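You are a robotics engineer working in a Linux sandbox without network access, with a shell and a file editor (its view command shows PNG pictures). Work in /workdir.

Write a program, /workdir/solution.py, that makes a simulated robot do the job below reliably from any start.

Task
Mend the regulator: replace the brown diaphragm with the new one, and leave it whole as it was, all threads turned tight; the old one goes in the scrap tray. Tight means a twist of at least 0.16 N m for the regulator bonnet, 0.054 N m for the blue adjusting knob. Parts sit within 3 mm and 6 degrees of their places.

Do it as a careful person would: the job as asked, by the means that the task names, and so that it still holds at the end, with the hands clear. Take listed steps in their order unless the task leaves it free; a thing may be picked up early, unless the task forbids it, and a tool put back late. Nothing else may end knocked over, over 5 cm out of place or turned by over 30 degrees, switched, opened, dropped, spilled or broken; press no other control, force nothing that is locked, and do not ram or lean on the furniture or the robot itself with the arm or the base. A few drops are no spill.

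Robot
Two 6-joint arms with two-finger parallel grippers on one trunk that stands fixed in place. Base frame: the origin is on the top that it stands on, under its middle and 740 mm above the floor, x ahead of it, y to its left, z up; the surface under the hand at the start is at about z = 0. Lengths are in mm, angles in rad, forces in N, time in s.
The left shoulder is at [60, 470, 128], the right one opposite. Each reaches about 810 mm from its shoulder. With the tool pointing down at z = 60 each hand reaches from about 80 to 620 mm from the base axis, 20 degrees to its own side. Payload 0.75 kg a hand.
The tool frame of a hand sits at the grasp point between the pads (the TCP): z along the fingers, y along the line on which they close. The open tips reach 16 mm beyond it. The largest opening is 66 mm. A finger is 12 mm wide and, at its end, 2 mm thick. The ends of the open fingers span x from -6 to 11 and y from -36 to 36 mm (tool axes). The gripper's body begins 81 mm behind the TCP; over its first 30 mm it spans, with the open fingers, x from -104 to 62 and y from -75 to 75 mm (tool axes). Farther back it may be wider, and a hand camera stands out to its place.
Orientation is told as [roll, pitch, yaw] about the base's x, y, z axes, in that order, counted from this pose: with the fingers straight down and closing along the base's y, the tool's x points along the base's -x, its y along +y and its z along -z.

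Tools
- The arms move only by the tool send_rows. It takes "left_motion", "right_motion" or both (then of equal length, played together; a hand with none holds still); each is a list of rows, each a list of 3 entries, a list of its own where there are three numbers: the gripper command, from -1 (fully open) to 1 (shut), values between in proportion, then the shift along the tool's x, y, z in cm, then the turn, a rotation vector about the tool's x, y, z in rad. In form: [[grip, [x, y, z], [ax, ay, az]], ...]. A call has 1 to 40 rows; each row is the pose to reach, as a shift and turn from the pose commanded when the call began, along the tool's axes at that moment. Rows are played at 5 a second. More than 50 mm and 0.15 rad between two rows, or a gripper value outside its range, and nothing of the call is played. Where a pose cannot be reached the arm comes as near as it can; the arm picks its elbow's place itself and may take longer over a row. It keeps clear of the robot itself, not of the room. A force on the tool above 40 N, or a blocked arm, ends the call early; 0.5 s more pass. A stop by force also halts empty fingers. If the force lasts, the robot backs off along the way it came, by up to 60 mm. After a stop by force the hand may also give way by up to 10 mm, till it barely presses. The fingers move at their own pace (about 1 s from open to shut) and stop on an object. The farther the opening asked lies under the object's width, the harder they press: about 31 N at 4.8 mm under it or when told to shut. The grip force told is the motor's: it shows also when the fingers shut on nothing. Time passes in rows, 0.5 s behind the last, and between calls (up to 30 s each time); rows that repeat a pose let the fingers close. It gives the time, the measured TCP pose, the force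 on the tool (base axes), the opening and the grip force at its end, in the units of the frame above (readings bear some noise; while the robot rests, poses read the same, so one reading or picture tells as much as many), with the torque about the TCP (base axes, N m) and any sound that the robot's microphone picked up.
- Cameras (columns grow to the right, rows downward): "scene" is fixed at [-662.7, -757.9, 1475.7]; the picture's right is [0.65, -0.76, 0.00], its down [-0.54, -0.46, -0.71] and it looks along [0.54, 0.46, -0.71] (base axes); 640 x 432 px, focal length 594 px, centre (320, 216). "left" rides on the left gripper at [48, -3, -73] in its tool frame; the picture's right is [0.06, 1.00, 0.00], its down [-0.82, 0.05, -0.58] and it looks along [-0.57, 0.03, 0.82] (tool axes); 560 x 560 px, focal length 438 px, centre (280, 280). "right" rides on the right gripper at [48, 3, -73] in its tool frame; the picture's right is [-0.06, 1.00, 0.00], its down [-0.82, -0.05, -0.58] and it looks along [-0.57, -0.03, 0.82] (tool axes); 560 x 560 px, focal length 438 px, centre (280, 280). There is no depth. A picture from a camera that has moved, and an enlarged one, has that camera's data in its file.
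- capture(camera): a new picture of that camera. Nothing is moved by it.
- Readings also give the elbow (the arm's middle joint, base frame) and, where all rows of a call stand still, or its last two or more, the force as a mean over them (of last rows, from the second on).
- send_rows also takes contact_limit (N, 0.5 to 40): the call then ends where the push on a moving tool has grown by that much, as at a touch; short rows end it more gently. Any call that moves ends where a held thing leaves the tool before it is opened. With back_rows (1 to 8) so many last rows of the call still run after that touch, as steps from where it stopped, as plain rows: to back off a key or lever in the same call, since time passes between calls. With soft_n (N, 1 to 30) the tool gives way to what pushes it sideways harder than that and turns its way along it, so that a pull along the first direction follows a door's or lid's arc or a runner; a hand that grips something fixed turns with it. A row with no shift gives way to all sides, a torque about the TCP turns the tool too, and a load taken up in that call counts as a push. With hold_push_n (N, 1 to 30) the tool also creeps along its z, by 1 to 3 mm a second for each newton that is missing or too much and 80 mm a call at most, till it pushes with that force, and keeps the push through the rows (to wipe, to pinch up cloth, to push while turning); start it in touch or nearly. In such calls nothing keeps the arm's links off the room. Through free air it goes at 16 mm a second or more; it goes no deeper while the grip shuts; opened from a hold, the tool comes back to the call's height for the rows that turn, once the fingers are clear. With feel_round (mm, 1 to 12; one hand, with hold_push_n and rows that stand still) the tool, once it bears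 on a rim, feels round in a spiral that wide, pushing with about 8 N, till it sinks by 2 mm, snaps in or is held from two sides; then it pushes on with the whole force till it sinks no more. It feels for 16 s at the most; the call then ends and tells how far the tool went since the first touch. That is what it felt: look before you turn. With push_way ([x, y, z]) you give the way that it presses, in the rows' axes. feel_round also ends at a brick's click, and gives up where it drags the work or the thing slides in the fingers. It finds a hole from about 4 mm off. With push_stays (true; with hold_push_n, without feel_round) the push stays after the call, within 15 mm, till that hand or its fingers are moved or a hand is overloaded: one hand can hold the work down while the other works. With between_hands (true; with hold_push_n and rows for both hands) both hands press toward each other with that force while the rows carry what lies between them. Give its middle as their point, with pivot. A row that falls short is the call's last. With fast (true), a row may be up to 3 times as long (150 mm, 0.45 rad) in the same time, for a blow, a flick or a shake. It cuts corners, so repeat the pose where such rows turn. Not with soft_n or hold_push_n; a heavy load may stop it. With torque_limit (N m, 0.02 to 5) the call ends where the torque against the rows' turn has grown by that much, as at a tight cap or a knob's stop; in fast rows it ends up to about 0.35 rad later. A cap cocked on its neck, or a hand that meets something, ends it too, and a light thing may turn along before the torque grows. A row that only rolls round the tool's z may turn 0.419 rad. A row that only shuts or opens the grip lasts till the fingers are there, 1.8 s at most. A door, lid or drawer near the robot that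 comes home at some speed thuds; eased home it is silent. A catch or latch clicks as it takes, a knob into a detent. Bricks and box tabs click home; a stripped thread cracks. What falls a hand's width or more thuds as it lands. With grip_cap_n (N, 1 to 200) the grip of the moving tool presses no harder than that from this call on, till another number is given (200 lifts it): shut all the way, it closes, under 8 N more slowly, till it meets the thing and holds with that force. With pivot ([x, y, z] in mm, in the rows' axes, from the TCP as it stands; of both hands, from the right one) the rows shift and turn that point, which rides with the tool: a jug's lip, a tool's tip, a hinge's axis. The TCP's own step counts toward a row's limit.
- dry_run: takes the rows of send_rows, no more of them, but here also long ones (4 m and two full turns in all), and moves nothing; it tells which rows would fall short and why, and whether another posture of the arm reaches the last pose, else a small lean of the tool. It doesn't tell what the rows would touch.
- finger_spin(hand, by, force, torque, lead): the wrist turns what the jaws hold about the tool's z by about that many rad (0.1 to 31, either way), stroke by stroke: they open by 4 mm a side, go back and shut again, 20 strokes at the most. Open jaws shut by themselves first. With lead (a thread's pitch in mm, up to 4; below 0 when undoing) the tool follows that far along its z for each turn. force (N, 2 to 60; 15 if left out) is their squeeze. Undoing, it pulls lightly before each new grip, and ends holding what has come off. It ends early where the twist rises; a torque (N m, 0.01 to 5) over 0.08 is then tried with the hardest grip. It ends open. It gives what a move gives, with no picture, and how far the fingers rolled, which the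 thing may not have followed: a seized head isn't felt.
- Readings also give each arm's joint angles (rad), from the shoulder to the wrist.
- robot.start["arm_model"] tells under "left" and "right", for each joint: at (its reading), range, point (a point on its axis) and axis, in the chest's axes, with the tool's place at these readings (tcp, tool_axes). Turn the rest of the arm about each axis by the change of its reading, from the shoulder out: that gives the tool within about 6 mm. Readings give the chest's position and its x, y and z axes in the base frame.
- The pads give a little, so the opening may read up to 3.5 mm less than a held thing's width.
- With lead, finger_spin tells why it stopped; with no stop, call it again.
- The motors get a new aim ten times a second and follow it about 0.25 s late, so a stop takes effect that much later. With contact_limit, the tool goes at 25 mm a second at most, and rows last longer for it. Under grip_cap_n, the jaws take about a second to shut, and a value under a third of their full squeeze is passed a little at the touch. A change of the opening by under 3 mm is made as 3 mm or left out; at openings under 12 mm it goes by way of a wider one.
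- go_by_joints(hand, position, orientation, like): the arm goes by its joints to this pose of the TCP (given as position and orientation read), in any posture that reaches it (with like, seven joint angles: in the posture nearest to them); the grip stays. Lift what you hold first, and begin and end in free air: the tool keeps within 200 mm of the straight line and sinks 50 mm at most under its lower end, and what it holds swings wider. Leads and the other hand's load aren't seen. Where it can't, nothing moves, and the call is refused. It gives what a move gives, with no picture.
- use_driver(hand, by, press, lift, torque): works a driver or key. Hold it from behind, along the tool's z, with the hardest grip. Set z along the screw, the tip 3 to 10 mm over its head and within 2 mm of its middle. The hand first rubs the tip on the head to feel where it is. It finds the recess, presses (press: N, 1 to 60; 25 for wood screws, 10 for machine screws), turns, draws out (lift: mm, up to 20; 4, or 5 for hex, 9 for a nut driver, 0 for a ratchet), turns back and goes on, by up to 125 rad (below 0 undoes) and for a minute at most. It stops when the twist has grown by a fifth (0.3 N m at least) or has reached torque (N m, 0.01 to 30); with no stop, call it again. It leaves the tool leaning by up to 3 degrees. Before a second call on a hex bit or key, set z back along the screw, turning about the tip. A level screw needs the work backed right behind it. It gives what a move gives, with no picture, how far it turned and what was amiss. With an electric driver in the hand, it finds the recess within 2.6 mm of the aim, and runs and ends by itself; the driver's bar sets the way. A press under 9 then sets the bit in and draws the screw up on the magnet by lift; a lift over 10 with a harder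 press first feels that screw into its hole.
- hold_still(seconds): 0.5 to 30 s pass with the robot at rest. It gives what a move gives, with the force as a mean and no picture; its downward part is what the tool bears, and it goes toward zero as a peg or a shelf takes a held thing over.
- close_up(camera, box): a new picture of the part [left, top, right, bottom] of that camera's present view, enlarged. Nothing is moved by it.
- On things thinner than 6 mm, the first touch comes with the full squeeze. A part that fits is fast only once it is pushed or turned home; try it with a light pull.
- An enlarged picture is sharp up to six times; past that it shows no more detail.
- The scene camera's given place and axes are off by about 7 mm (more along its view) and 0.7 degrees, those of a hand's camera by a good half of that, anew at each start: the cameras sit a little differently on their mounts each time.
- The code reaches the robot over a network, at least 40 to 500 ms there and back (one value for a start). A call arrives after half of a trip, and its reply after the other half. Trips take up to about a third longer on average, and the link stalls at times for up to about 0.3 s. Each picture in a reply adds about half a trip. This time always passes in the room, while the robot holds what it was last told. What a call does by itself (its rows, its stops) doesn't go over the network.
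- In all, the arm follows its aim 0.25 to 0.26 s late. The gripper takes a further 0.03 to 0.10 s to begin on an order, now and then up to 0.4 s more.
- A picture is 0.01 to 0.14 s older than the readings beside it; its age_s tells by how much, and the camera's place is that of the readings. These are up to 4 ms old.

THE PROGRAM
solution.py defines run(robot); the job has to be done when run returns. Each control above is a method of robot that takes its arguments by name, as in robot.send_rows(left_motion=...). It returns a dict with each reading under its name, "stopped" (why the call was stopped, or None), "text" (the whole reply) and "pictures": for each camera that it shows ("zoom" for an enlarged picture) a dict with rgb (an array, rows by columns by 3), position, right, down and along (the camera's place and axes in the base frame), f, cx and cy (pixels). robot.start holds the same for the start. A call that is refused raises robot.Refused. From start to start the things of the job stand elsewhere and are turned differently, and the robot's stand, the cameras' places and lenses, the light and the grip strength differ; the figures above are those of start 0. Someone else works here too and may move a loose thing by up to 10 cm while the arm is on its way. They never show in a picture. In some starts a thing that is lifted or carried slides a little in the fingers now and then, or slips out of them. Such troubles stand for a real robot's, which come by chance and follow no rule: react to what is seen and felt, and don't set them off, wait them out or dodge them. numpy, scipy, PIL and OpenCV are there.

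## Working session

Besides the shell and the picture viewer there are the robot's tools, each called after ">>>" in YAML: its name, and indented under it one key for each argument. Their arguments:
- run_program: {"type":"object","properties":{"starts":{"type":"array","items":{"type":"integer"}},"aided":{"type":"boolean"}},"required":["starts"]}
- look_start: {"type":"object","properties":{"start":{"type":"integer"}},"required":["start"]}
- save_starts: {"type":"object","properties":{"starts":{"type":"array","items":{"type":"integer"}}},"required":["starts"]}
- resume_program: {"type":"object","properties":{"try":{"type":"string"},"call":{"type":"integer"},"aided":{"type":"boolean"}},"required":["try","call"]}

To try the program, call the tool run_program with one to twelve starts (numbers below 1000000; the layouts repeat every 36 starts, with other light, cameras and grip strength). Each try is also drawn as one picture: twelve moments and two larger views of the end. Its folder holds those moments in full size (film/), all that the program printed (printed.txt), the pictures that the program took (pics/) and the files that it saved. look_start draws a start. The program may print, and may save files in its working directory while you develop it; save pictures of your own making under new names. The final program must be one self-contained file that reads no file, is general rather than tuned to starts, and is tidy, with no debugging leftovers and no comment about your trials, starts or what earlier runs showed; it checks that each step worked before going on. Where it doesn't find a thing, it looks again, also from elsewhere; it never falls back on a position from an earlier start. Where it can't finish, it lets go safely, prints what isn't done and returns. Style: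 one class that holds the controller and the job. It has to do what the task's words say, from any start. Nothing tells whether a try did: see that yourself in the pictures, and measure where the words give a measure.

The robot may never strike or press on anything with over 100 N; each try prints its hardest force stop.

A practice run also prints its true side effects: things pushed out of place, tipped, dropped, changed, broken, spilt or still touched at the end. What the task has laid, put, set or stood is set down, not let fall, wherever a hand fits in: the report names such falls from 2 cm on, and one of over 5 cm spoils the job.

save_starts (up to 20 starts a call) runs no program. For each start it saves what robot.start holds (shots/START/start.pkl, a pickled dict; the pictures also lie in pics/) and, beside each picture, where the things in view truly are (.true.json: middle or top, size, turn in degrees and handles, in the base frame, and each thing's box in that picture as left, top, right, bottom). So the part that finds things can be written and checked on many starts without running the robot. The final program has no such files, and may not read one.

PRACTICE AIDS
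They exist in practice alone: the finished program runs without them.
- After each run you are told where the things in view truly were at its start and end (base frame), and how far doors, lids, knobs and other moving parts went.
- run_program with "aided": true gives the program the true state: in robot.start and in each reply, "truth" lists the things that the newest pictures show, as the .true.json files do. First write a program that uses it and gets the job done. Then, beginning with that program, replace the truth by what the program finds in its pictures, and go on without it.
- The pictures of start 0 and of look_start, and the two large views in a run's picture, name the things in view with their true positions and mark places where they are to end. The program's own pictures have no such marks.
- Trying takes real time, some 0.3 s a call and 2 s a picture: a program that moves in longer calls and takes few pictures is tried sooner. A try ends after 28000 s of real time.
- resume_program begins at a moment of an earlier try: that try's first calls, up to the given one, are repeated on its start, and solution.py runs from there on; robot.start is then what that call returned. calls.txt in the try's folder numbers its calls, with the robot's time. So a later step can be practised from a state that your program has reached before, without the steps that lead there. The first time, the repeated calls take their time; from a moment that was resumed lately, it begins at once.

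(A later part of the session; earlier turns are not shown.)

```bash
cd /workdir; cat > dbg.sh <<'E'
# usage: dbg.sh run from to [fit]
d=$(ls -d /workdir/runs/$1* | tail -1); awk -v a=${2:-0} -v b=${3:-99999} '$1>=a && $1<=b' $d/dbg.txt | (if [ -z "$4" ]; then grep -v '  fit '; else cat; fi) | sed 's/  */ /g' | cut -c1-200
E
for s in 0 1 2 3 4 5; do echo == $s; grep -E '!!' runs/027_start$s/dbg.txt | grep -v 'torque grew' | cut -c1-200 | head -5; grep '< calibrate' runs/027_start$s/dbg.txt | cut -c1-170; done; sh dbg.sh 027_start0 108 125; sh dbg.sh 027_start4 0 22|head -30
```

```text
== 0
  44    !! None left hand out of reach, approached as far as the arm can: row 8 (row 8: the arm would meet the robot's body; short by 9.0 mm and 0.07 rad)
 107       !! None left hand out of reach, approached as far as the arm can: row 9 (row 9: the arm would meet the robot's body; short by 4.0 mm and 0.07 rad)
 109       !! None left hand out of reach, approached as far as the arm can: row 1 (row 1: the arm would meet the robot's body; short by 5.0 mm and 0.017 rad)
 111       !! None left hand out of reach, approached as far as the arm can: row 1 (row 1: the arm would meet the robot's body; short by 6.0 mm and 0.017 rad)
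 113       !! None left hand out of reach, approached as far as the arm can: row 1 (row 1: the arm would meet the robot's body; short by 6.0 mm and 0.017 rad)
  34  < calibrate -> None offsets [ 0.    0.09 -0.13 -1.71 -0.69 -4.57] mount [ 0.   -0.21 -1.07  0.07 -0.32  0.04] reg <[203.9 323.9   0.2] t0.0 y1> gain [1.01 1.   0.99
== 1
  45    !! None left hand out of reach, approached as far as the arm can: row 14 (row 14: the arm would meet the robot's body; short by 11.0 mm and 0.052 rad)
 150      !! None left hand out of reach, approached as far as the arm can: row 22 (row 22: the arm would meet the robot's body; short by 2.0 mm and 0.052 rad)
 152      !! None left hand out of reach, approached as far as the arm can: row 2 (row 2: the arm would meet the robot's body; short by 8.0 mm and 0.017 rad)
 154      !! None left hand out of reach, approached as far as the arm can: row 2 (row 2: the arm would meet the robot's body; short by 7.0 mm and 0.017 rad)
 156      !! None left hand out of reach, approached as far as the arm can: row 2 (row 2: the arm would meet the robot's body; short by 7.0 mm and 0.017 rad)
  36  < calibrate -> None offsets [-0.    0.01  0.11 -1.05  0.36 -2.36] mount [-0.64  0.65  5.25  0.16  0.02  0.02] reg <[251.1  71.4  -0.6] t0.0 y1> gain [1.07 1.01 0.92
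== 2
  13    !! None left hand out of reach, approached as far as the arm can: row 18 (row 18: the arm would meet the robot's body; short by 1.0 mm and 0.052 rad)
  42    !! None left hand out of reach, approached as far as the arm can: row 14 (row 14: the arm would meet the robot's body; short by 10.0 mm and 0.017 rad)
  43    !! None left hand out of reach, approached as far as the arm can: row 4 (row 4: the arm would meet the robot's body; short by 6.0 mm and 0.087 rad)
  44    !! None left hand out of reach, approached as far as the arm can: row 1 (row 1: the arm would meet the robot's body; short by 6.0 mm and 0.017 rad)
  33  < calibrate -> None offsets [-0.   -0.05 -0.03  2.52  0.49  1.59] mount [ 1.27 -1.46  5.13 -0.21  0.08 -0.01] reg <[144.6 315.5  -0.2] t0.0 y-0> gain [1.05 0.99 0.9
== 3
  43    !! None left hand out of reach, approached as far as the arm can: row 8 (row 8: the arm would meet the robot's body; short by 4.0 mm and 0.052 rad)
  33  < calibrate -> None offsets [-0.   -0.21  0.18  3.44 -0.84 -1.75] mount [ 3.46  0.72 -0.53 -0.01 -0.2   0.02] reg <[249.2 263.9  -0. ] t0.0 y-1> gain [1.04 1.02 0.9
== 4
   1  !! None right hand out of reach, approached as far as the arm can: row 5 (row 5: joint 5 at its end (1 is at the shoulder); short by 8.0 mm and 0.0 rad)
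  11    !! None left hand out of reach, approached as far as the arm can: row 7 (row 7: the arm would meet the other arm; short by 11.0 mm and 0.017 rad)
  12    !! None left hand out of reach, approached as far as the arm can: row 1 (row 1: the arm would meet the other arm; short by 6.0 mm and 0.017 rad)
  13    !! None left hand out of reach, approached as far as the arm can: row 1 (row 1: the arm would meet the other arm; short by 6.0 mm and 0.017 rad)
  14    !! None left hand out of reach, approached as far as the arm can: row 1 (row 1: the arm would meet the other arm; short by 6.0 mm and 0.017 rad)
== 5
  42    !! None left hand out of reach, approached as far as the arm can: row 16 (row 16: the arm would meet the robot's body; short by 9.0 mm and 0.07 rad)
 189     !! None left hand out of reach, approached as far as the arm can: row 2 (row 2: the arm would meet the robot's body; short by 16.0 mm and 0.0 rad)
 191     !! None left hand out of reach, approached as far as the arm can: row 1 (row 1: the arm would meet the robot's body; short by 9.0 mm and 0.017 rad)
 193     !! None left hand out of reach, approached as far as the arm can: row 1 (row 1: the arm would meet the robot's body; short by 13.0 mm and 0.017 rad)
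 195     !! None left hand out of reach, approached as far as the arm can: row 1 (row 1: the arm would meet the robot's body; short by 12.0 mm and 0.017 rad)
  33  < calibrate -> None offsets [ 0.   -0.23  0.46 -0.31  0.24  1.9 ] mount [-1.87 -0.95  2.57  0.    0.48 -0.02] reg <[246.2 270.8   0.1] t0.0 y1> gain [1.07 1.04 0.89
 108 TRUE regulator bonnet [117.0, 232.0, 149.0] tilt 1 [116.0, 181.0]
 108 TRUE blue adjusting knob [116.0, 232.0, 197.0] tilt 1 [176.0, 217.0]
 108 inspect -> view in_hand [ 2.69 -0.18 50.91] axis [-1.2 0.8] place <[120.7 236.3 117.4] t0.9 y-63>
 108 > park bonnet t=239.8
 108 bare_spot bonnet -> <[ 80. 190. 0.] t0.0 y0> 
 108 > set_down bonnet <[ 80. 190. 0.] t0.0 y0> t=239.8
 108 grasp_pose bonnet [ 80. 190. 43.] -> <[ 80. 190. 53.] t0.0 y-120> 
 109 !! None left hand out of reach, approached as far as the arm can: row 1 (row 1: the arm would meet the robot's body; short by 5.0 mm and 0.017 rad)
 109 TRUE regulator bonnet [117.0, 232.0, 148.0] tilt 1 [115.0, 181.0]
 109 TRUE blue adjusting knob [116.0, 231.0, 196.0] tilt 1 [175.0, 216.0]
 109 move -> False n=1 at <[122. 233. 167.9] t1.7 y-64> err [-43.2 -44.2 -91.6] F[-1.5, 6.0, -6.0]
 109 < set_down -> False 
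 109 < park -> False 
 110 inspect -> view in_hand [ 2.83 -0.07 50.91] axis [-1.3 0.7] place <[121.1 236.2 117. ] t1.4 y-63>
 110 > park bonnet t=241.3
 110 bare_spot bonnet -> <[ 80. 190. 0.] t0.0 y0> 
 110 > set_down bonnet <[ 80. 190. 0.] t0.0 y0> t=241.3
 110 grasp_pose bonnet [ 80. 190. 43.] -> <[ 80. 190. 53.] t0.0 y-120> 
 111 !! None left hand out of reach, approached as far as the arm can: row 1 (row 1: the arm would meet the robot's body; short by 6.0 mm and 0.017 rad)
 111 TRUE regulator bonnet [117.0, 231.0, 148.0] tilt 1 [115.0, 181.0]
 111 move -> False n=1 at <[122. 232.6 168. ] t1.7 y-64> err [-43.3 -43.8 -91.5] F[0.1, 4.8, -4.0]
 111 < set_down -> False 
 111 < park -> False 
 112 inspect -> view in_hand [ 2.92 -0.09 50.92] axis [-1.4 0.7] place <[120.9 236. 117.2] t1.4 y-63>
 112 > park bonnet t=242.9
 112 bare_spot bonnet -> <[ 80. 190. 0.] t0.0 y0> 
 112 > set_down bonnet <[ 80. 190. 0.] t0.0 y0> t=242.9
 112 grasp_pose bonnet [ 80. 190. 43.] -> <[ 80. 190. 53.] t0.0 y-120> 
 113 !! None left hand out of reach, approached as far as the arm can: row 1 (row 1: the arm would meet the robot's body; short by 6.0 mm and 0.017 rad)
 113 move -> False n=1 at <[122. 232.5 168.1] t1.8 y-64> err [-43.3 -43.7 -91.5] F[-0.2, 3.7, -4.0]
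 113 < set_down -> False 
 113 < park -> False 
 114 inspect -> view in_hand [ 3.07 0.01 50.92] axis [-1.6 0.6] place <[121. 236. 117.3] t1.5 y-63>
 114 > park bonnet t=244.4
 114 bare_spot bonnet -> <[ 80. 190. 0.] t0.0 y0> 
 114 > set_down bonnet <[ 80. 190. 0.] t0.0 y0> t=244.4
 114 grasp_pose bonnet [ 80. 190. 43.] -> <[ 80. 190. 53.] t0.0 y-120> 
 115 !! None left hand out of reach, approached as far as the arm can: row 1 (row 1: the arm would meet the robot's body; short by 5.0 mm and 0.017 rad)
 115 move -> False n=1 at <[122. 232.4 168.2] t1.8 y-64> err [-43.3 -43.6 -91.5] F[0.5, 4.1, -4.2]
 115 < set_down -> False 
 115 < park -> False 
 116 inspect -> view in_hand [ 2.79 -0.08 50.92] axis [-1.3 0.7] place <[121. 235.6 117.3] t1.3 y-63>
 116 > park bonnet t=246.0
 116 bare_spot bonnet -> <[ 80. 190. 0.] t0.0 y0> 
 116 > set_down bonnet <[ 80. 190. 0.] t0.0 y0> t=246.0
 116 grasp_pose bonnet [ 80. 190. 43.] -> <[ 80. 190. 53.] t0.0 y-120> 
 117 !! None left hand out of reach, approached as far as the arm can: row 1 (row 1: the arm would meet the robot's body; short by 5.0 mm and 0.017 rad)
 117 TRUE blue adjusting knob [116.0, 230.0, 196.0] tilt 1 [176.0, 217.0]
 117 move -> False n=1 at <[122. 232.3 168.3] t1.8 y-64> err [-43.3 -43.5 -91.7] F[-0.1, 3.7, -2.4]
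 117 < set_down -> False 
 117 < park -> False 
 118 inspect -> view in_hand [ 2.3 0.27 51.13] axis [-1.4 0.4] place <[121.6 235.2 117.3] t1.6 y-63>
 118 > park bonnet t=247.6
 118 bare_spot bonnet -> <[ 80. 190. 0.] t0.0 y0> 
 118 > set_down bonnet <[ 80. 190. 0.] t0.0 y0> t=247.6
 118 grasp_pose bonnet [ 80. 190. 43.] -> <[ 80. 190. 53.] t0.0 y-120> 
 119 !! None left hand out of reach, approached as far as the arm can: row 1 (row 1: the arm would meet the robot's body; short by 6.0 mm and 0.017 rad)
 119 move -> False n=1 at <[122. 232.2 168.4] t1.8 y-64> err [-43.1 -42.8 -91.5] F[0.6, 3.1, -3.5]
 119 < set_down -> False 
 119 < park -> False 
 120 inspect -> view in_hand [ 2.84 -0.14 50.92] axis [-1.3 0.7] place <[121.3 235.5 117.4] t1.3 y-63>
 120 > park bonnet t=249.1
 120 bare_spot bonnet -> <[ 80. 190. 0.] t0.0 y0> 
 120 > set_down bonnet <[ 80. 190. 0.] t0.0 y0> t=249.1
 120 grasp_pose bonnet [ 80. 190. 43.] -> <[ 80. 190. 53.] t0.0 y-120> 
 121 !! None left hand out of reach, approached as far as the arm can: row 1 (row 1: the arm would meet the robot's body; short by 6.0 mm and 0.017 rad)
 121 TRUE regulator bonnet [117.0, 231.0, 149.0] tilt 1 [116.0, 181.0]
 121 move -> False n=1 at <[122.1 232.1 168.4] t1.8 y-64> err [-43.4 -43.3 -91.8] F[0.2, 2.8, -3.2]
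 121 < set_down -> False 
 121 < park -> False 
 121 > withdraw t=250.7
 121 > park bonnet t=250.7
 121 bare_spot bonnet -> <[ 80. 190. 0.] t0.0 y0> 
 121 > set_down bonnet <[ 80. 190. 0.] t0.0 y0> t=250.7
 121 grasp_pose bonnet [ 80. 190. 43.] -> <[ 80. 190. 53.] t0.0 y-120> 
 122 !! None left hand out of reach, approached as far as the arm can: row 1 (row 1: the arm would meet the robot's body; short by 6.0 mm and 0.017 rad)
 122 TRUE blue adjusting knob [116.0, 230.0, 197.0] tilt 1 [176.0, 217.0]
 122 move -> False n=1 at <[122.1 232.1 168.5] t1.8 y-64> err [-43.4 -43.3 -91.9] F[0.1, 1.4, -2.0]
 122 < set_down -> False 
 122 < park -> False 
 123 TRUE regulator bonnet [118.0, 231.0, 32.0] tilt 0 [0.0, 64.0]
 123 TRUE blue adjusting knob [118.0, 231.0, 80.0] tilt 0 [60.0, 100.0]
 124 !! None left hand out of reach, approached as far as the arm can: row 1 (row 1: the arm would meet the robot's body; short by 7.0 mm and 0.017 rad)
 124 move -> False n=1 at <[121.9 231.8 168.9] t1.8 y-64> err [ 0. 0.1 91.1] F[-0.4, 1.8, -1.3]
 124 < withdraw -> None 
 1 !! None right hand out of reach, approached as far as the arm can: row 5 (row 5: joint 5 at its end (1 is at the shoulder); short by 8.0 mm and 0.0 rad)
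 1 TRUE new diaphragm [342.0, -29.0, 9.0] tilt 0 [0.0, 18.0]
 1 TRUE regulator bonnet [300.0, 120.0, 84.0] tilt 0 [52.0, 116.0]
 1 TRUE blue adjusting knob [300.0, 120.0, 129.0] tilt 0 [109.0, 149.0]
 1 TRUE scrap tray [218.0, -81.0, 15.0] tilt 0 [0.0, 30.0]
 1 TRUE leaflet [629.0, 160.0, 133.0] tilt 0 [0.0, 265.0]
 1 > find_regulator t=1.6
 2 move -> True n=1 at <[188. 271.8 300.1] t0.1 y-0> err [ 2. -1.8 -0.1] F[5.2, -6.7, 5.6]
 3 spot_regulator view -> None 
 4 move -> True n=1 at <[190.2 59.6 298.1] t0.6 y0> err [-0.2 0.4 1.9] F[-4.8, 15.1, -10.0]
 5 spot_regulator view -> None 
 7 move -> True n=2 at <[156.4 279.8 300.4] t0.1 y-90> err [ 3.6 0.2 -0.4] F[2.9, -7.3, 5.2]
 8 spot_regulator view -> None 
 9 move -> True n=1 at <[204.4 89.9 299.2] t0.6 y-90> err [-4.4 0.1 0.8] F[-5.2, 13.2, -9.7]
 10 spot_regulator view -> None 
 11 !! None left hand out of reach, approached as far as the arm can: row 7 (row 7: the arm would meet the other arm; short by 11.0 mm and 0.017 rad)
 11 move -> False n=1 at <[262. 18.7 301.4] t9.3 y-92> err [ 18. -18.7 -1.4] F[-8.7, 19.5, -12.7]
 12 !! None left hand out of reach, approached as far as the arm can: row 1 (row 1: the arm would meet the other arm; short by 6.0 mm and 0.017 rad)
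 12 move -> False n=1 at <[262. 18.6 301.5] t9.3 y-92> err [ 38. 151.4 -1.5] F[-9.3, 18.1, -11.6]
 13 !! None left hand out of reach, approached as far as the arm can: row 1 (row 1: the arm would meet the other arm; short by 6.0 mm and 0.017 rad)
 13 move -> False n=1 at <[262.1 18.5 301.5] t9.3 y-92> err [-72.1 311.5 -1.5] F[-8.7, 16.8, -11.5]
 14 !! None left hand out of reach, approached as far as the arm can: row 1 (row 1: the arm would meet the other arm; short by 6.0 mm and 0.017 rad)
 14 move -> False n=1 at <[262.1 18.5 301.5] t9.3 y-92> err [-72.1 251.5 -1.5] F[-9.4, 17.4, -9.6]
 15 !! None left hand out of reach, approached as far as the arm can: row 1 (row 1: the arm would meet the other arm; short by 4.0 mm and 0.017 rad)
 15 move -> False n=1 at <[262.1 18.5 301.5] t9.4 y-92> err [-72.1 41.5 -1.5] F[-8.1, 16.0, -9.8]
 16 !! None left hand out of reach, approached as far as the arm can: row 1 (row 1: the arm would meet the other arm; short by 6.0 mm and 0.017 rad)
 16 move -> False n=1 at <[262.1 18.4 301.6] t9.4 y-92> err [-102.1 261.6 -1.6] F[-7.7, 15.9, -9.4]
 17 !! None left hand out of reach, approached as far as the arm can: row 1 (row 1: the arm would meet the other arm; short by 5.0 mm and 0.017 rad)
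 17 move -> False n=1 at <[262.1 18.4 301.6] t9.4 y-92> err [-62.1 71.6 -1.6] F[-7.8, 15.5, -8.2]
 18 !! None left hand out of reach, approached as far as the arm can: row 1 (row 1: the arm would meet the other arm; short by 10.0 mm and 0.017 rad)
```

```bash
cd /workdir && ls && wc -l main.py && sed -n 1,420p main.py
```

```text
cal1.pkl
cal1.py
cal25.pkl
core.py
dbg.sh
dev
devlog.py
geo10.py
geo2.pkl
geo2.py
geo3.py
geo4.py
geo5.py
geo6.py
geo7.py
geo8.py
geo9.py
hook.py
last.sh
lay.py
ld.py
lib1.py
lib2.py
main.py
mk.sh
mont.py
old
pics
pics.py
rp.py
runs
shots
solution.py
start0
t1.py
t2.py
t3.py
t4.py
t5.py
v
1158 main.py
"""Replace the diaphragm of a pressure regulator, working with the left hand.

Lengths are in mm and angles in rad. Poses are 4 x 4 matrices in the base frame; a part's
own frame has its origin in the middle of its foot and z along its axis.
"""
import itertools
from functools import partial
from types import SimpleNamespace as Record

import cv2
import numpy as np
from numpy.linalg import inv, norm
from scipy.ndimage import distance_transform_edt, map_coordinates, maximum_filter
from scipy.optimize import least_squares
from scipy.spatial.transform import Rotation

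UP = np.array([0.0, 0.0, 1.0])
DOWN = np.diag([-1.0, 1.0, -1.0])


# ---------------------------------------------------------------- geometry

def unit(vectors):
    return vectors / norm(vectors, axis=-1, keepdims=True)


def turn(vector):
    return cv2.Rodrigues(np.array(vector, float))[0]


def pose(position=(0, 0, 0), rotation=np.eye(3)):
    frame = np.eye(4)
    frame[:3, :3], frame[:3, 3] = rotation, position
    return frame


def upright(position, yaw=0.0):
    return pose(position, turn(yaw * UP))


def raised(frame, height):
    return pose(height * UP) @ frame


def apply(frame, points):
    return np.asarray(points, float) @ frame[:3, :3].T + frame[:3, 3]


def difference(goal, frame):
    """Shift and rotation vector that lead from a frame to a goal."""
    rotation = Rotation.from_matrix(goal[:3, :3] @ frame[:3, :3].T)
    return np.r_[goal[:3, 3] - frame[:3, 3], rotation.as_rotvec()]


def bearing(vector):
    return np.arctan2(vector[1], vector[0])


def tilt(frame):
    return np.arccos(min(1.0, abs(frame[2, 2])))


def apart(first, second):
    """Level distance between two poses."""
    return norm(first[:2, 3] - second[:2, 3])


def read_pose(reply, side='left'):
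    rotation = Rotation.from_euler('xyz', reply[side + '_orientation']).as_matrix()
    return pose(reply[side + '_position'], rotation @ DOWN)


def camera_pose(picture):
    axes = np.c_[picture['right'], picture['down'], picture['along']]
    return pose(picture['position'], Rotation.from_matrix(axes).as_matrix())


# ---------------------------------------------------------------- what things look like
# An outline lists points on a thing's edges as seen from an eye: each with its tangent,
# the colour plane that is high on its left, and by how much the real edge may stray.

def segment(start, end, count, plane, slack=0.0):
    points = np.linspace(start, end, count)
    tangents = np.tile(unit(points[-1] - points[0]), (count, 1))
    return points, tangents, [plane] * count, [slack] * count


def arc(radius, centre, middle, span, count, plane, sense=1, slack=0.0):
    angles = middle + span * (np.arange(count) * 2 + 1 - count) / count
    spokes = np.c_[np.cos(angles), np.sin(angles), np.zeros(count)]
    return centre + radius * spokes, sense * np.cross(UP, spokes), [plane] * count, [slack] * count


def flanks(eye, radius, low, high, count, plane, slack=0.0):
    half = np.arccos(radius / max(radius, norm(eye[:2])))
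    lines = []
    for side in (-1, 1):
        foot = turn((bearing(eye) + side * half) * UP) @ [radius, 0, 0]
        lines.append(segment(*(foot + low * UP, foot + high * UP)[::side], count, plane, slack))
    return lines


def join(edges):
    return [np.concatenate(column) for column in zip(*edges)]


def clear_of(edge, eye, discs, depth=1):
    """An edge less the points seen through level discs (x, y, z, radius), out to a depth."""
    rays, discs = edge[0] - eye, np.array(discs, float)
    along = (discs[:, 2] - eye[2]) / rays[:, 2:]
    miss = norm(eye[:2] + rays[:, None, :2] * along[..., None] - discs[:, :2], axis=2)
    covered = ((along > 0) & (along < depth) & (miss < discs[:, 3])).any(1)
    return [np.array(column)[~covered] for column in edge]


def diaphragm_outline(eye, rubber, metal):
    near, far = bearing(eye), bearing(-eye)
    return join([arc(22, 0 * UP, near, 1.55, 26, rubber, slack=0.25),
                 arc(22, 1.3 * UP, far, 1.55, 30, rubber),
                 arc(17.25, 2.55 * UP, near, 1.4, 24, 'dark'),
                 arc(15.2, 2.2 * UP, near, 1.3, 24, metal),
                 arc(7, 15.35 * UP, near, 0.7, 10, 'dark', -1, slack=0.15),
                 clear_of(arc(15.4, 3.7 * UP, far, 1.7, 36, metal), eye, [(0, 0, 17, 7.4)]),
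                 clear_of(arc(6.75, 18 * UP, far, 0.8, 12, metal), eye, [(0, 0, 3.7, 15.6)], 2)])


def spring_outline(eye):
    near = bearing(eye)
    return join([arc(12.8, 1.75 * UP, near, 1.3, 30, 'green'),
                 arc(13.2, 30.8 * UP, near, 1.2, 26, 'green', -1),
                 *flanks(eye, 12.95, 5, 28, 10, 'green', 0.25)])


def bonnet_outline(eye):
    near, far = bearing(eye), bearing(-eye)
    return join([arc(17.95, 100.1 * UP, far, 1.3, 40, 'blue'),
                 arc(19.6, 82 * UP, near, 1.1, 16, 'blue', slack=1.2),
                 *flanks(eye, 20.3, 84, 95, 5, 'blue', 0.8),
                 arc(29.6, 1.2 * UP, near, 1.1, 22, 'dark', -1)])


def gauge_outline(eye, centre=np.zeros(3)):
    return join([arc(22.1, centre, 0, np.pi, 36, 'white')])


def regulator_outline(eye):
    """The gauges' faces, the base plate and its lugs, less what the body hides."""
    edges = [gauge_outline(eye, centre) for centre in GAUGES]
    for side, (start, end, count, top, bevel) in itertools.product((-1, 1), PLATE):
        start, end = side * np.array([[*start, 0.0], [*end, 0.0]])
        out = np.cross(unit(end - start), UP)
        beyond = (eye - start) @ out
        wall = np.interp(beyond / eye[2], [0.1, 0.2], [0.4 * top, 0.7])
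        shift = bevel * (unit(out * eye[2] - beyond * UP) - out)
        shift += UP * (wall + bevel if beyond > 0 else top - bevel)
        edges.append(segment(start + shift, end + shift, count, 'dark'))
    return clear_of(join(edges), eye, BODY)


def finger_corners(gap, side):
    return FINGER * [1, side, 1] + [0, side * gap / 2, 0]


def finger_outline(eye, gap):
    edges = []
    for side, (first, count) in itertools.product((-1, 1), ((0, 20), (2, 10), (3, 24))):
        start, end = finger_corners(gap, side)[first:first + 2] - TIPS
        ends = (0.9 * start + 0.1 * end, 0.1 * start + 0.9 * end)
        edges.append(segment(*ends[::side], count, 'dark'))
    return join(edges)


# The regulator: gauge faces, plate edges (from, to, points, height, bevel), and its bulk as
# level discs (x, y, z, radius).
GAUGES = np.array([[62.07, -52.05, 51.5], [62.07, 52.05, 51.5]])
PLATE = [((40, -41), (40, 41), 24, 11.7, 1.5), ((36, 45), (16, 45), 8, 11.7, 1.5),
         ((-16, 45), (-36, 45), 8, 11.7, 1.5), ((12, 50), (12, 64), 6, 3.2, 0),
         ((-12, 64), (-12, 50), 6, 3.2, 0), ((9, 66.9), (-9, 66.9), 7, 3.2, 0)]
BODY = np.array(
    [(0, 0, z, 31 if z < 80 else 22.5) for z in range(15, 153, 8)]
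    + [(0, y, z, 15 if y < -60 else 9) for y in range(-106, 52, 7) for z in (33, 40, 47)]
    + [(*gauge[:2] * share, 40, 7) for gauge in GAUGES for share in np.arange(0.35, 0.75, 0.06)]
    + [(*gauge[:2], z, 26) for gauge in GAUGES for z in (32, 40, 48)], float)

# The loose parts. pinch: where the pads take hold; width: the jaws' gap there; seat: height of
# the foot in the regulator; entry: where it first has to fit; play: how well; drop: where it
# is let go.
NEW = Record(name='new diaphragm', radius=22, height=18, pinch=12.5, width=14, opening=34,
             squeeze=200, seat=57, entry=62, play=0.35, drop=59.5,
             outline=partial(diaphragm_outline, rubber='black', metal='brass'))
OLD = Record(**{**vars(NEW), 'name': 'brown diaphragm',
                'outline': partial(diaphragm_outline, rubber='brown', metal='pale')})
SPRING = Record(name='spring', radius=13, height=46, pinch=14, width=26, opening=46,
                squeeze=18, seat=61, entry=62, play=0.5, drop=61, outline=spring_outline)
BONNET = Record(name='bonnet', radius=30, height=100, pinch=43, width=39, opening=60,
                squeeze=200, seat=56, entry=62, play=0.5, drop=56, outline=bonnet_outline)
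TRAY = Record(name='scrap tray', radius=70, height=30, floor=4)

# The threads. pinch and top are heights over the table with the regulator closed; twist is the
# torque reading to turn up to, and least the reading that still proves the thread tight.
PITCH = 1.5
KNOB_THREAD = Record(name='knob', pinch=137, turns=2, brake=0.06, twist=0.2, least=0.14)
BONNET_THREAD = Record(name='bonnet', pinch=97, turns=3.4, brake=0.12, twist=0.28, least=0.23)

# The hand, in the tool frame: a finger's corners, the tips, the middle of the pads, and points
# on the hull of fingers, camera and body.
FINGER = np.array([[13.5, 11.4, -10], [8.4, -0.4, 16], [6, 0, 16], [-2.1, -0.1, 16],
                   [-22.4, 5.6, -40]])
TIPS = np.array([0.0, 0.0, 16.0])
PADS = np.array([0.0, 0.0, 10.0])
HULL = np.array([(0, y, 16) for y in (-30, 0, 30)]
                + [(x, y, -35) for x in (-20, 20) for y in (-55, 0, 55)]
                + [(x, y, -55) for x in (45, 75) for y in (-25, 25)]
                + [(x, y, -81) for x in (-104, -60, -20, 20, 62) for y in (-75, -35, 0, 35, 75)])
GAZE = unit(np.array([-0.37, 0.0, 0.93]))

# The arm: its moving joints, and half the lag of each behind its command, which friction causes.
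JOINTS = [0, 1, 3, 4, 5, 6]
FRICTION = np.array([2, 10, 10, 4.5, 5.5, 2.5]) / 1000

# How far (mm) edges are sought in the successive rounds of fitting a part.
CLOSING_IN = [4, 2.5, 1.5, 0.8, 0.6]

# Survey stations (x, y, yaw) that between them show all the table the left hand can reach.
SAFE_HEIGHT = 300
STATIONS = [(190, 270, 0), (190, 60, 0), (160, 280, -np.pi / 2), (200, 90, -np.pi / 2),
            (280, 0, -np.pi / 2), (300, 170, 0), (190, 330, np.pi / 2)]
MAP_CORNER, MAP_CELL, MAP_SIZE = np.array([-150.0, -350.0, 0.0]), 2.0, (400, 450)


class RegulatorRepair:
    """Drives the left arm by sight and carries out the repair."""

    def __init__(self, robot):
        start = robot.start
        self.robot = robot
        self.model = start['arm_model']['left']
        self.chest = pose(start['chest position'], np.transpose(start['chest axes']))
        self.shoulder = apply(self.chest, self.model['point'][1])
        self.offsets = np.zeros(6)
        self.lag = np.outer([-1, 1], FRICTION) + [0, -0.005, 0, 0, 0, 0]
        self.aim = read_pose(start)
        self.grip = -1.0
        self.mount = self.read_mount = inv(self.aim) @ camera_pose(start['pictures']['left'])
        self.gain = np.ones(3, np.float32)
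        self.table = np.zeros(MAP_SIZE[::-1])
        self.regulator = self.closed_height = None
        self.places = {}
        self.held = self.in_hand = self.grasped = None
        self.note(start)

    # ------------------------------------------------------------ kinematics

    def chain(self, joints):
        """The tool's pose at these joint angles, and its Jacobian."""
        frame, axes, points = self.chest, [], []
        for angle, index in zip(joints, JOINTS):
            axis, point = unit(np.array(self.model['axis'][index])), self.model['point'][index]
            axes.append(frame[:3, :3] @ axis)
            points.append(apply(frame, point))
            rotation = turn(axis * (angle - self.model['at'][index]))
            frame = frame @ pose(point - rotation @ point, rotation)
        u, _, v = np.linalg.svd(np.transpose(self.model['tool_axes']))
        tool = frame @ pose(self.model['tcp'], u @ v)
        return tool, np.c_[np.cross(axes, tool[:3, 3] - points), axes].T

    def solve(self, goal, joints):
        """The joint angles, near these, that put the tool at the goal."""
        for _ in range(40):
            tool, jacobian = self.chain(joints)
            step = np.linalg.lstsq(jacobian, difference(goal, tool), rcond=None)[0]
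            joints = joints + step / max(1.0, abs(step).max() / 0.3)
            if abs(step).max() < 1e-5:
                break
        return joints

    def posture(self, goal):
        """True joint angles for a goal, or None where it is not comfortably in reach."""
        waist = -bearing(goal[:3, 3] - self.shoulder)
        roll = (waist + bearing(-goal[:3, 0]) + np.pi) % (2 * np.pi) - np.pi
        joints = self.solve(goal, np.array([waist, 0.0, 1.5, 0.0, 1.5, roll]))
        low, high = np.array(self.model['range'])[JOINTS].T
        margin = np.array([0.1, 0.1, 0.3, 0.1, 0.06, 0.1])
        inside = (joints > low + margin).all() and (joints < high - margin).all()
        return joints if inside and norm(difference(goal, self.chain(joints)[0])) < 0.1 else None

    @property
    def tool(self):
        return self.chain(self.joints + self.offsets)[0]

    def leaning(self, point, yaw, lean):
        """The tool at a point, its fingers leaning from straight down away from the shoulder."""
        outward = unit((point - self.shoulder) * [1, 1, 0])
        return pose(point, turn(lean * np.cross(outward, UP)) @ turn(yaw * UP) @ DOWN)

    def stance(self, point, yaw):
        """The most upright pose in which the tool reaches a point, or None."""
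        poses = (self.leaning(np.array(point, float), yaw, lean) for lean in np.arange(0, 0.8, 0.07))
        return next((frame for frame in poses if self.posture(frame) is not None), None)

    # ------------------------------------------------------------ motion

    def note(self, reply):
        self.reply = reply
        self.joints = self.solve(read_pose(reply), np.take(reply['left_joint angles'], JOINTS))

    def play(self, steps, **options):
        """Send rows (shift and turn from the commanded pose); True if all were played."""
        rows = [[self.grip, (step[:3] / 10).tolist(), step[3:].tolist()] for step in steps]
        self.note(self.robot.send_rows(left_motion=rows, **options))
        self.aim = self.aim @ pose(steps[-1][:3], turn(steps[-1][3:]))
        if self.reply['stopped'] or 'as far as' in self.reply['text']:
            self.aim = read_pose(self.reply)
            return False
        return True

    def follow(self, path, moving, learn=True):
        """Lead the joints along a path, each command ahead by the lag that its joint will have."""
        resting = np.clip(self.solve(self.aim, self.joints) - self.joints, *self.lag)
        resting = 0.7 * resting + 0.3 * self.lag.mean(0)
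        path = np.where(moving, path, self.joints)
        way = np.sign(np.diff(path, axis=0, prepend=[self.joints]))
        commands = path + np.select([way > 0, way < 0], self.lag[::-1], resting)
        for first in range(0, len(commands), 24):
            steps = [difference(inv(self.aim) @ self.chain(command)[0], np.eye(4))
                     for command in commands[first:first + 24]]
            if not self.play(steps):
                return False
        if learn:
            rising, falling = way[-1] > 0, way[-1] < 0
            surprise = commands[-1] - self.joints - np.where(rising, *self.lag[::-1])
            self.lag += 0.7 * surprise * (np.array([falling, rising]) * 0.6 + 0.4) * abs(way[-1])
            half = np.clip(np.diff(self.lag, axis=0)[0] / 2, 0.4 * FRICTION, 1.8 * FRICTION)
            middle = np.where(rising, self.lag[1] - half, self.lag[0] + half)
            self.lag = middle + np.outer([-1, 1], half)
        return True

    def move(self, goal, pace=25.0):
        """Take the tool to a goal on a straight line, easing in and out."""
        start, here = self.joints + self.offsets, self.tool[:3, 3]
        end = None if goal is None else self.posture(goal)
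        if end is None:
            return False
        change = end - start
        swing = abs(change[[0, 3, 5]]).sum() + abs(change[1] + change[2] + change[4])
        count = int(1.6 * max(norm(goal[:3, 3] - here) / pace, swing / 0.1)) + 2
        path = []
        for share in (1 - np.cos(np.linspace(0, np.pi, count + 1)[1:])) / 2:
            joints = start + share * change
            waypoint = pose(here + share * (goal[:3, 3] - here), self.chain(joints)[0][:3, :3])
            path.append(self.solve(waypoint, joints) - self.offsets)
        return self.follow(np.array(path), abs(change) > 0.001)

    def nudge(self, change, learn=True, pace=0.012):
        count = int(abs(change).max() / pace) + 1
        path = self.joints + np.linspace(0, 1, count + 1)[1:, None] * change
        return self.follow(path, change != 0, learn)

    def settle(self, goal, across, along=1.0, point=PADS, tries=14):
        """Bring a point of the tool to where the goal has it, within these tolerances.

        Every joint that moves adds some scatter, so each step uses the most promising few.
        """
        weights = 1 / np.array([across, across, along, 0.02, 0.02, 0.06])
        for remaining in range(tries, -1, -1):
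            tool, jacobian = self.chain(self.joints + self.offsets)
            jacobian[:3] += np.cross(jacobian[3:].T, tool[:3, :3] @ point).T
            jacobian *= weights[:, None]
            error = difference(goal @ pose(point), tool @ pose(point)) * weights
            if max(norm(error[:2]), abs(error[2]), norm(error[3:5]), abs(error[5])) < 1:
                return True
            if not remaining or norm(error[:3] / weights[:3]) > 25:
                return False
            options = []
            for chosen in list(itertools.product((False, True), repeat=6))[1:]:
                chosen, change = np.array(chosen), np.zeros(6)
                change[chosen] = np.linalg.lstsq(jacobian[:, chosen], error, rcond=None)[0]
                scatter = (jacobian ** 2).sum(0) * (0.0013 ** 2 * chosen + (0.05 * change) ** 2)
                options.append((((jacobian @ change - error) ** 2).sum() + scatter.sum(), change))
            if not self.nudge(min(options, key=lambda option: option[0])[1]):
                return False

    def swing(self, rise, joints, point):
        """The turn of the shoulder alone that lifts a point of the tool by this much."""
        tool, jacobian = self.chain(joints)
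        lever = jacobian[:3, 1] + np.cross(jacobian[3:, 1], tool[:3, :3] @ point)
        return np.eye(6)[1] * rise / lever[2]

    def creep(self, height, point):
        """Lower a point of the tool by the shoulder alone; False if something bears it up."""
        stalls = 0
        for _ in range(10):
            before = apply(self.tool, point)[2]
            if before < height + 0.4:
                return True
            depth = min(2.5, before - height + 0.3)
            change = self.swing(-depth - 1.5 * stalls, self.joints + self.offsets, point)
            moved = self.nudge(change, learn=False, pace=0.005)
            stalls = stalls + 1 if before - apply(self.tool, point)[2] < 0.25 * depth else 0
            if not moved or stalls > 2:
                break
        return False

    def roll(self, angle, pace=0.4, advance=0.0, **options):
        """Roll the tool about its axis, clockwise from above, and advance along it."""
        shares = np.linspace(0, 1, int(np.ceil(abs(angle) / pace)) + 1)[1:]
        return self.play(np.outer(shares, [0, 0, advance, 0, 0, angle]), **options)

    def open(self, width):
        self.grip = max(-1.0, 1 - width / 33)
        self.held = self.in_hand = None
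        self.play(np.zeros((1, 6)))

    def shut(self, squeeze):
        self.grip = 1.0
        self.play(np.zeros((2, 6)), grip_cap_n=squeeze)

    def gripping(self, width):
        return abs(self.reply['left_finger_gap'] - width) < 4
```

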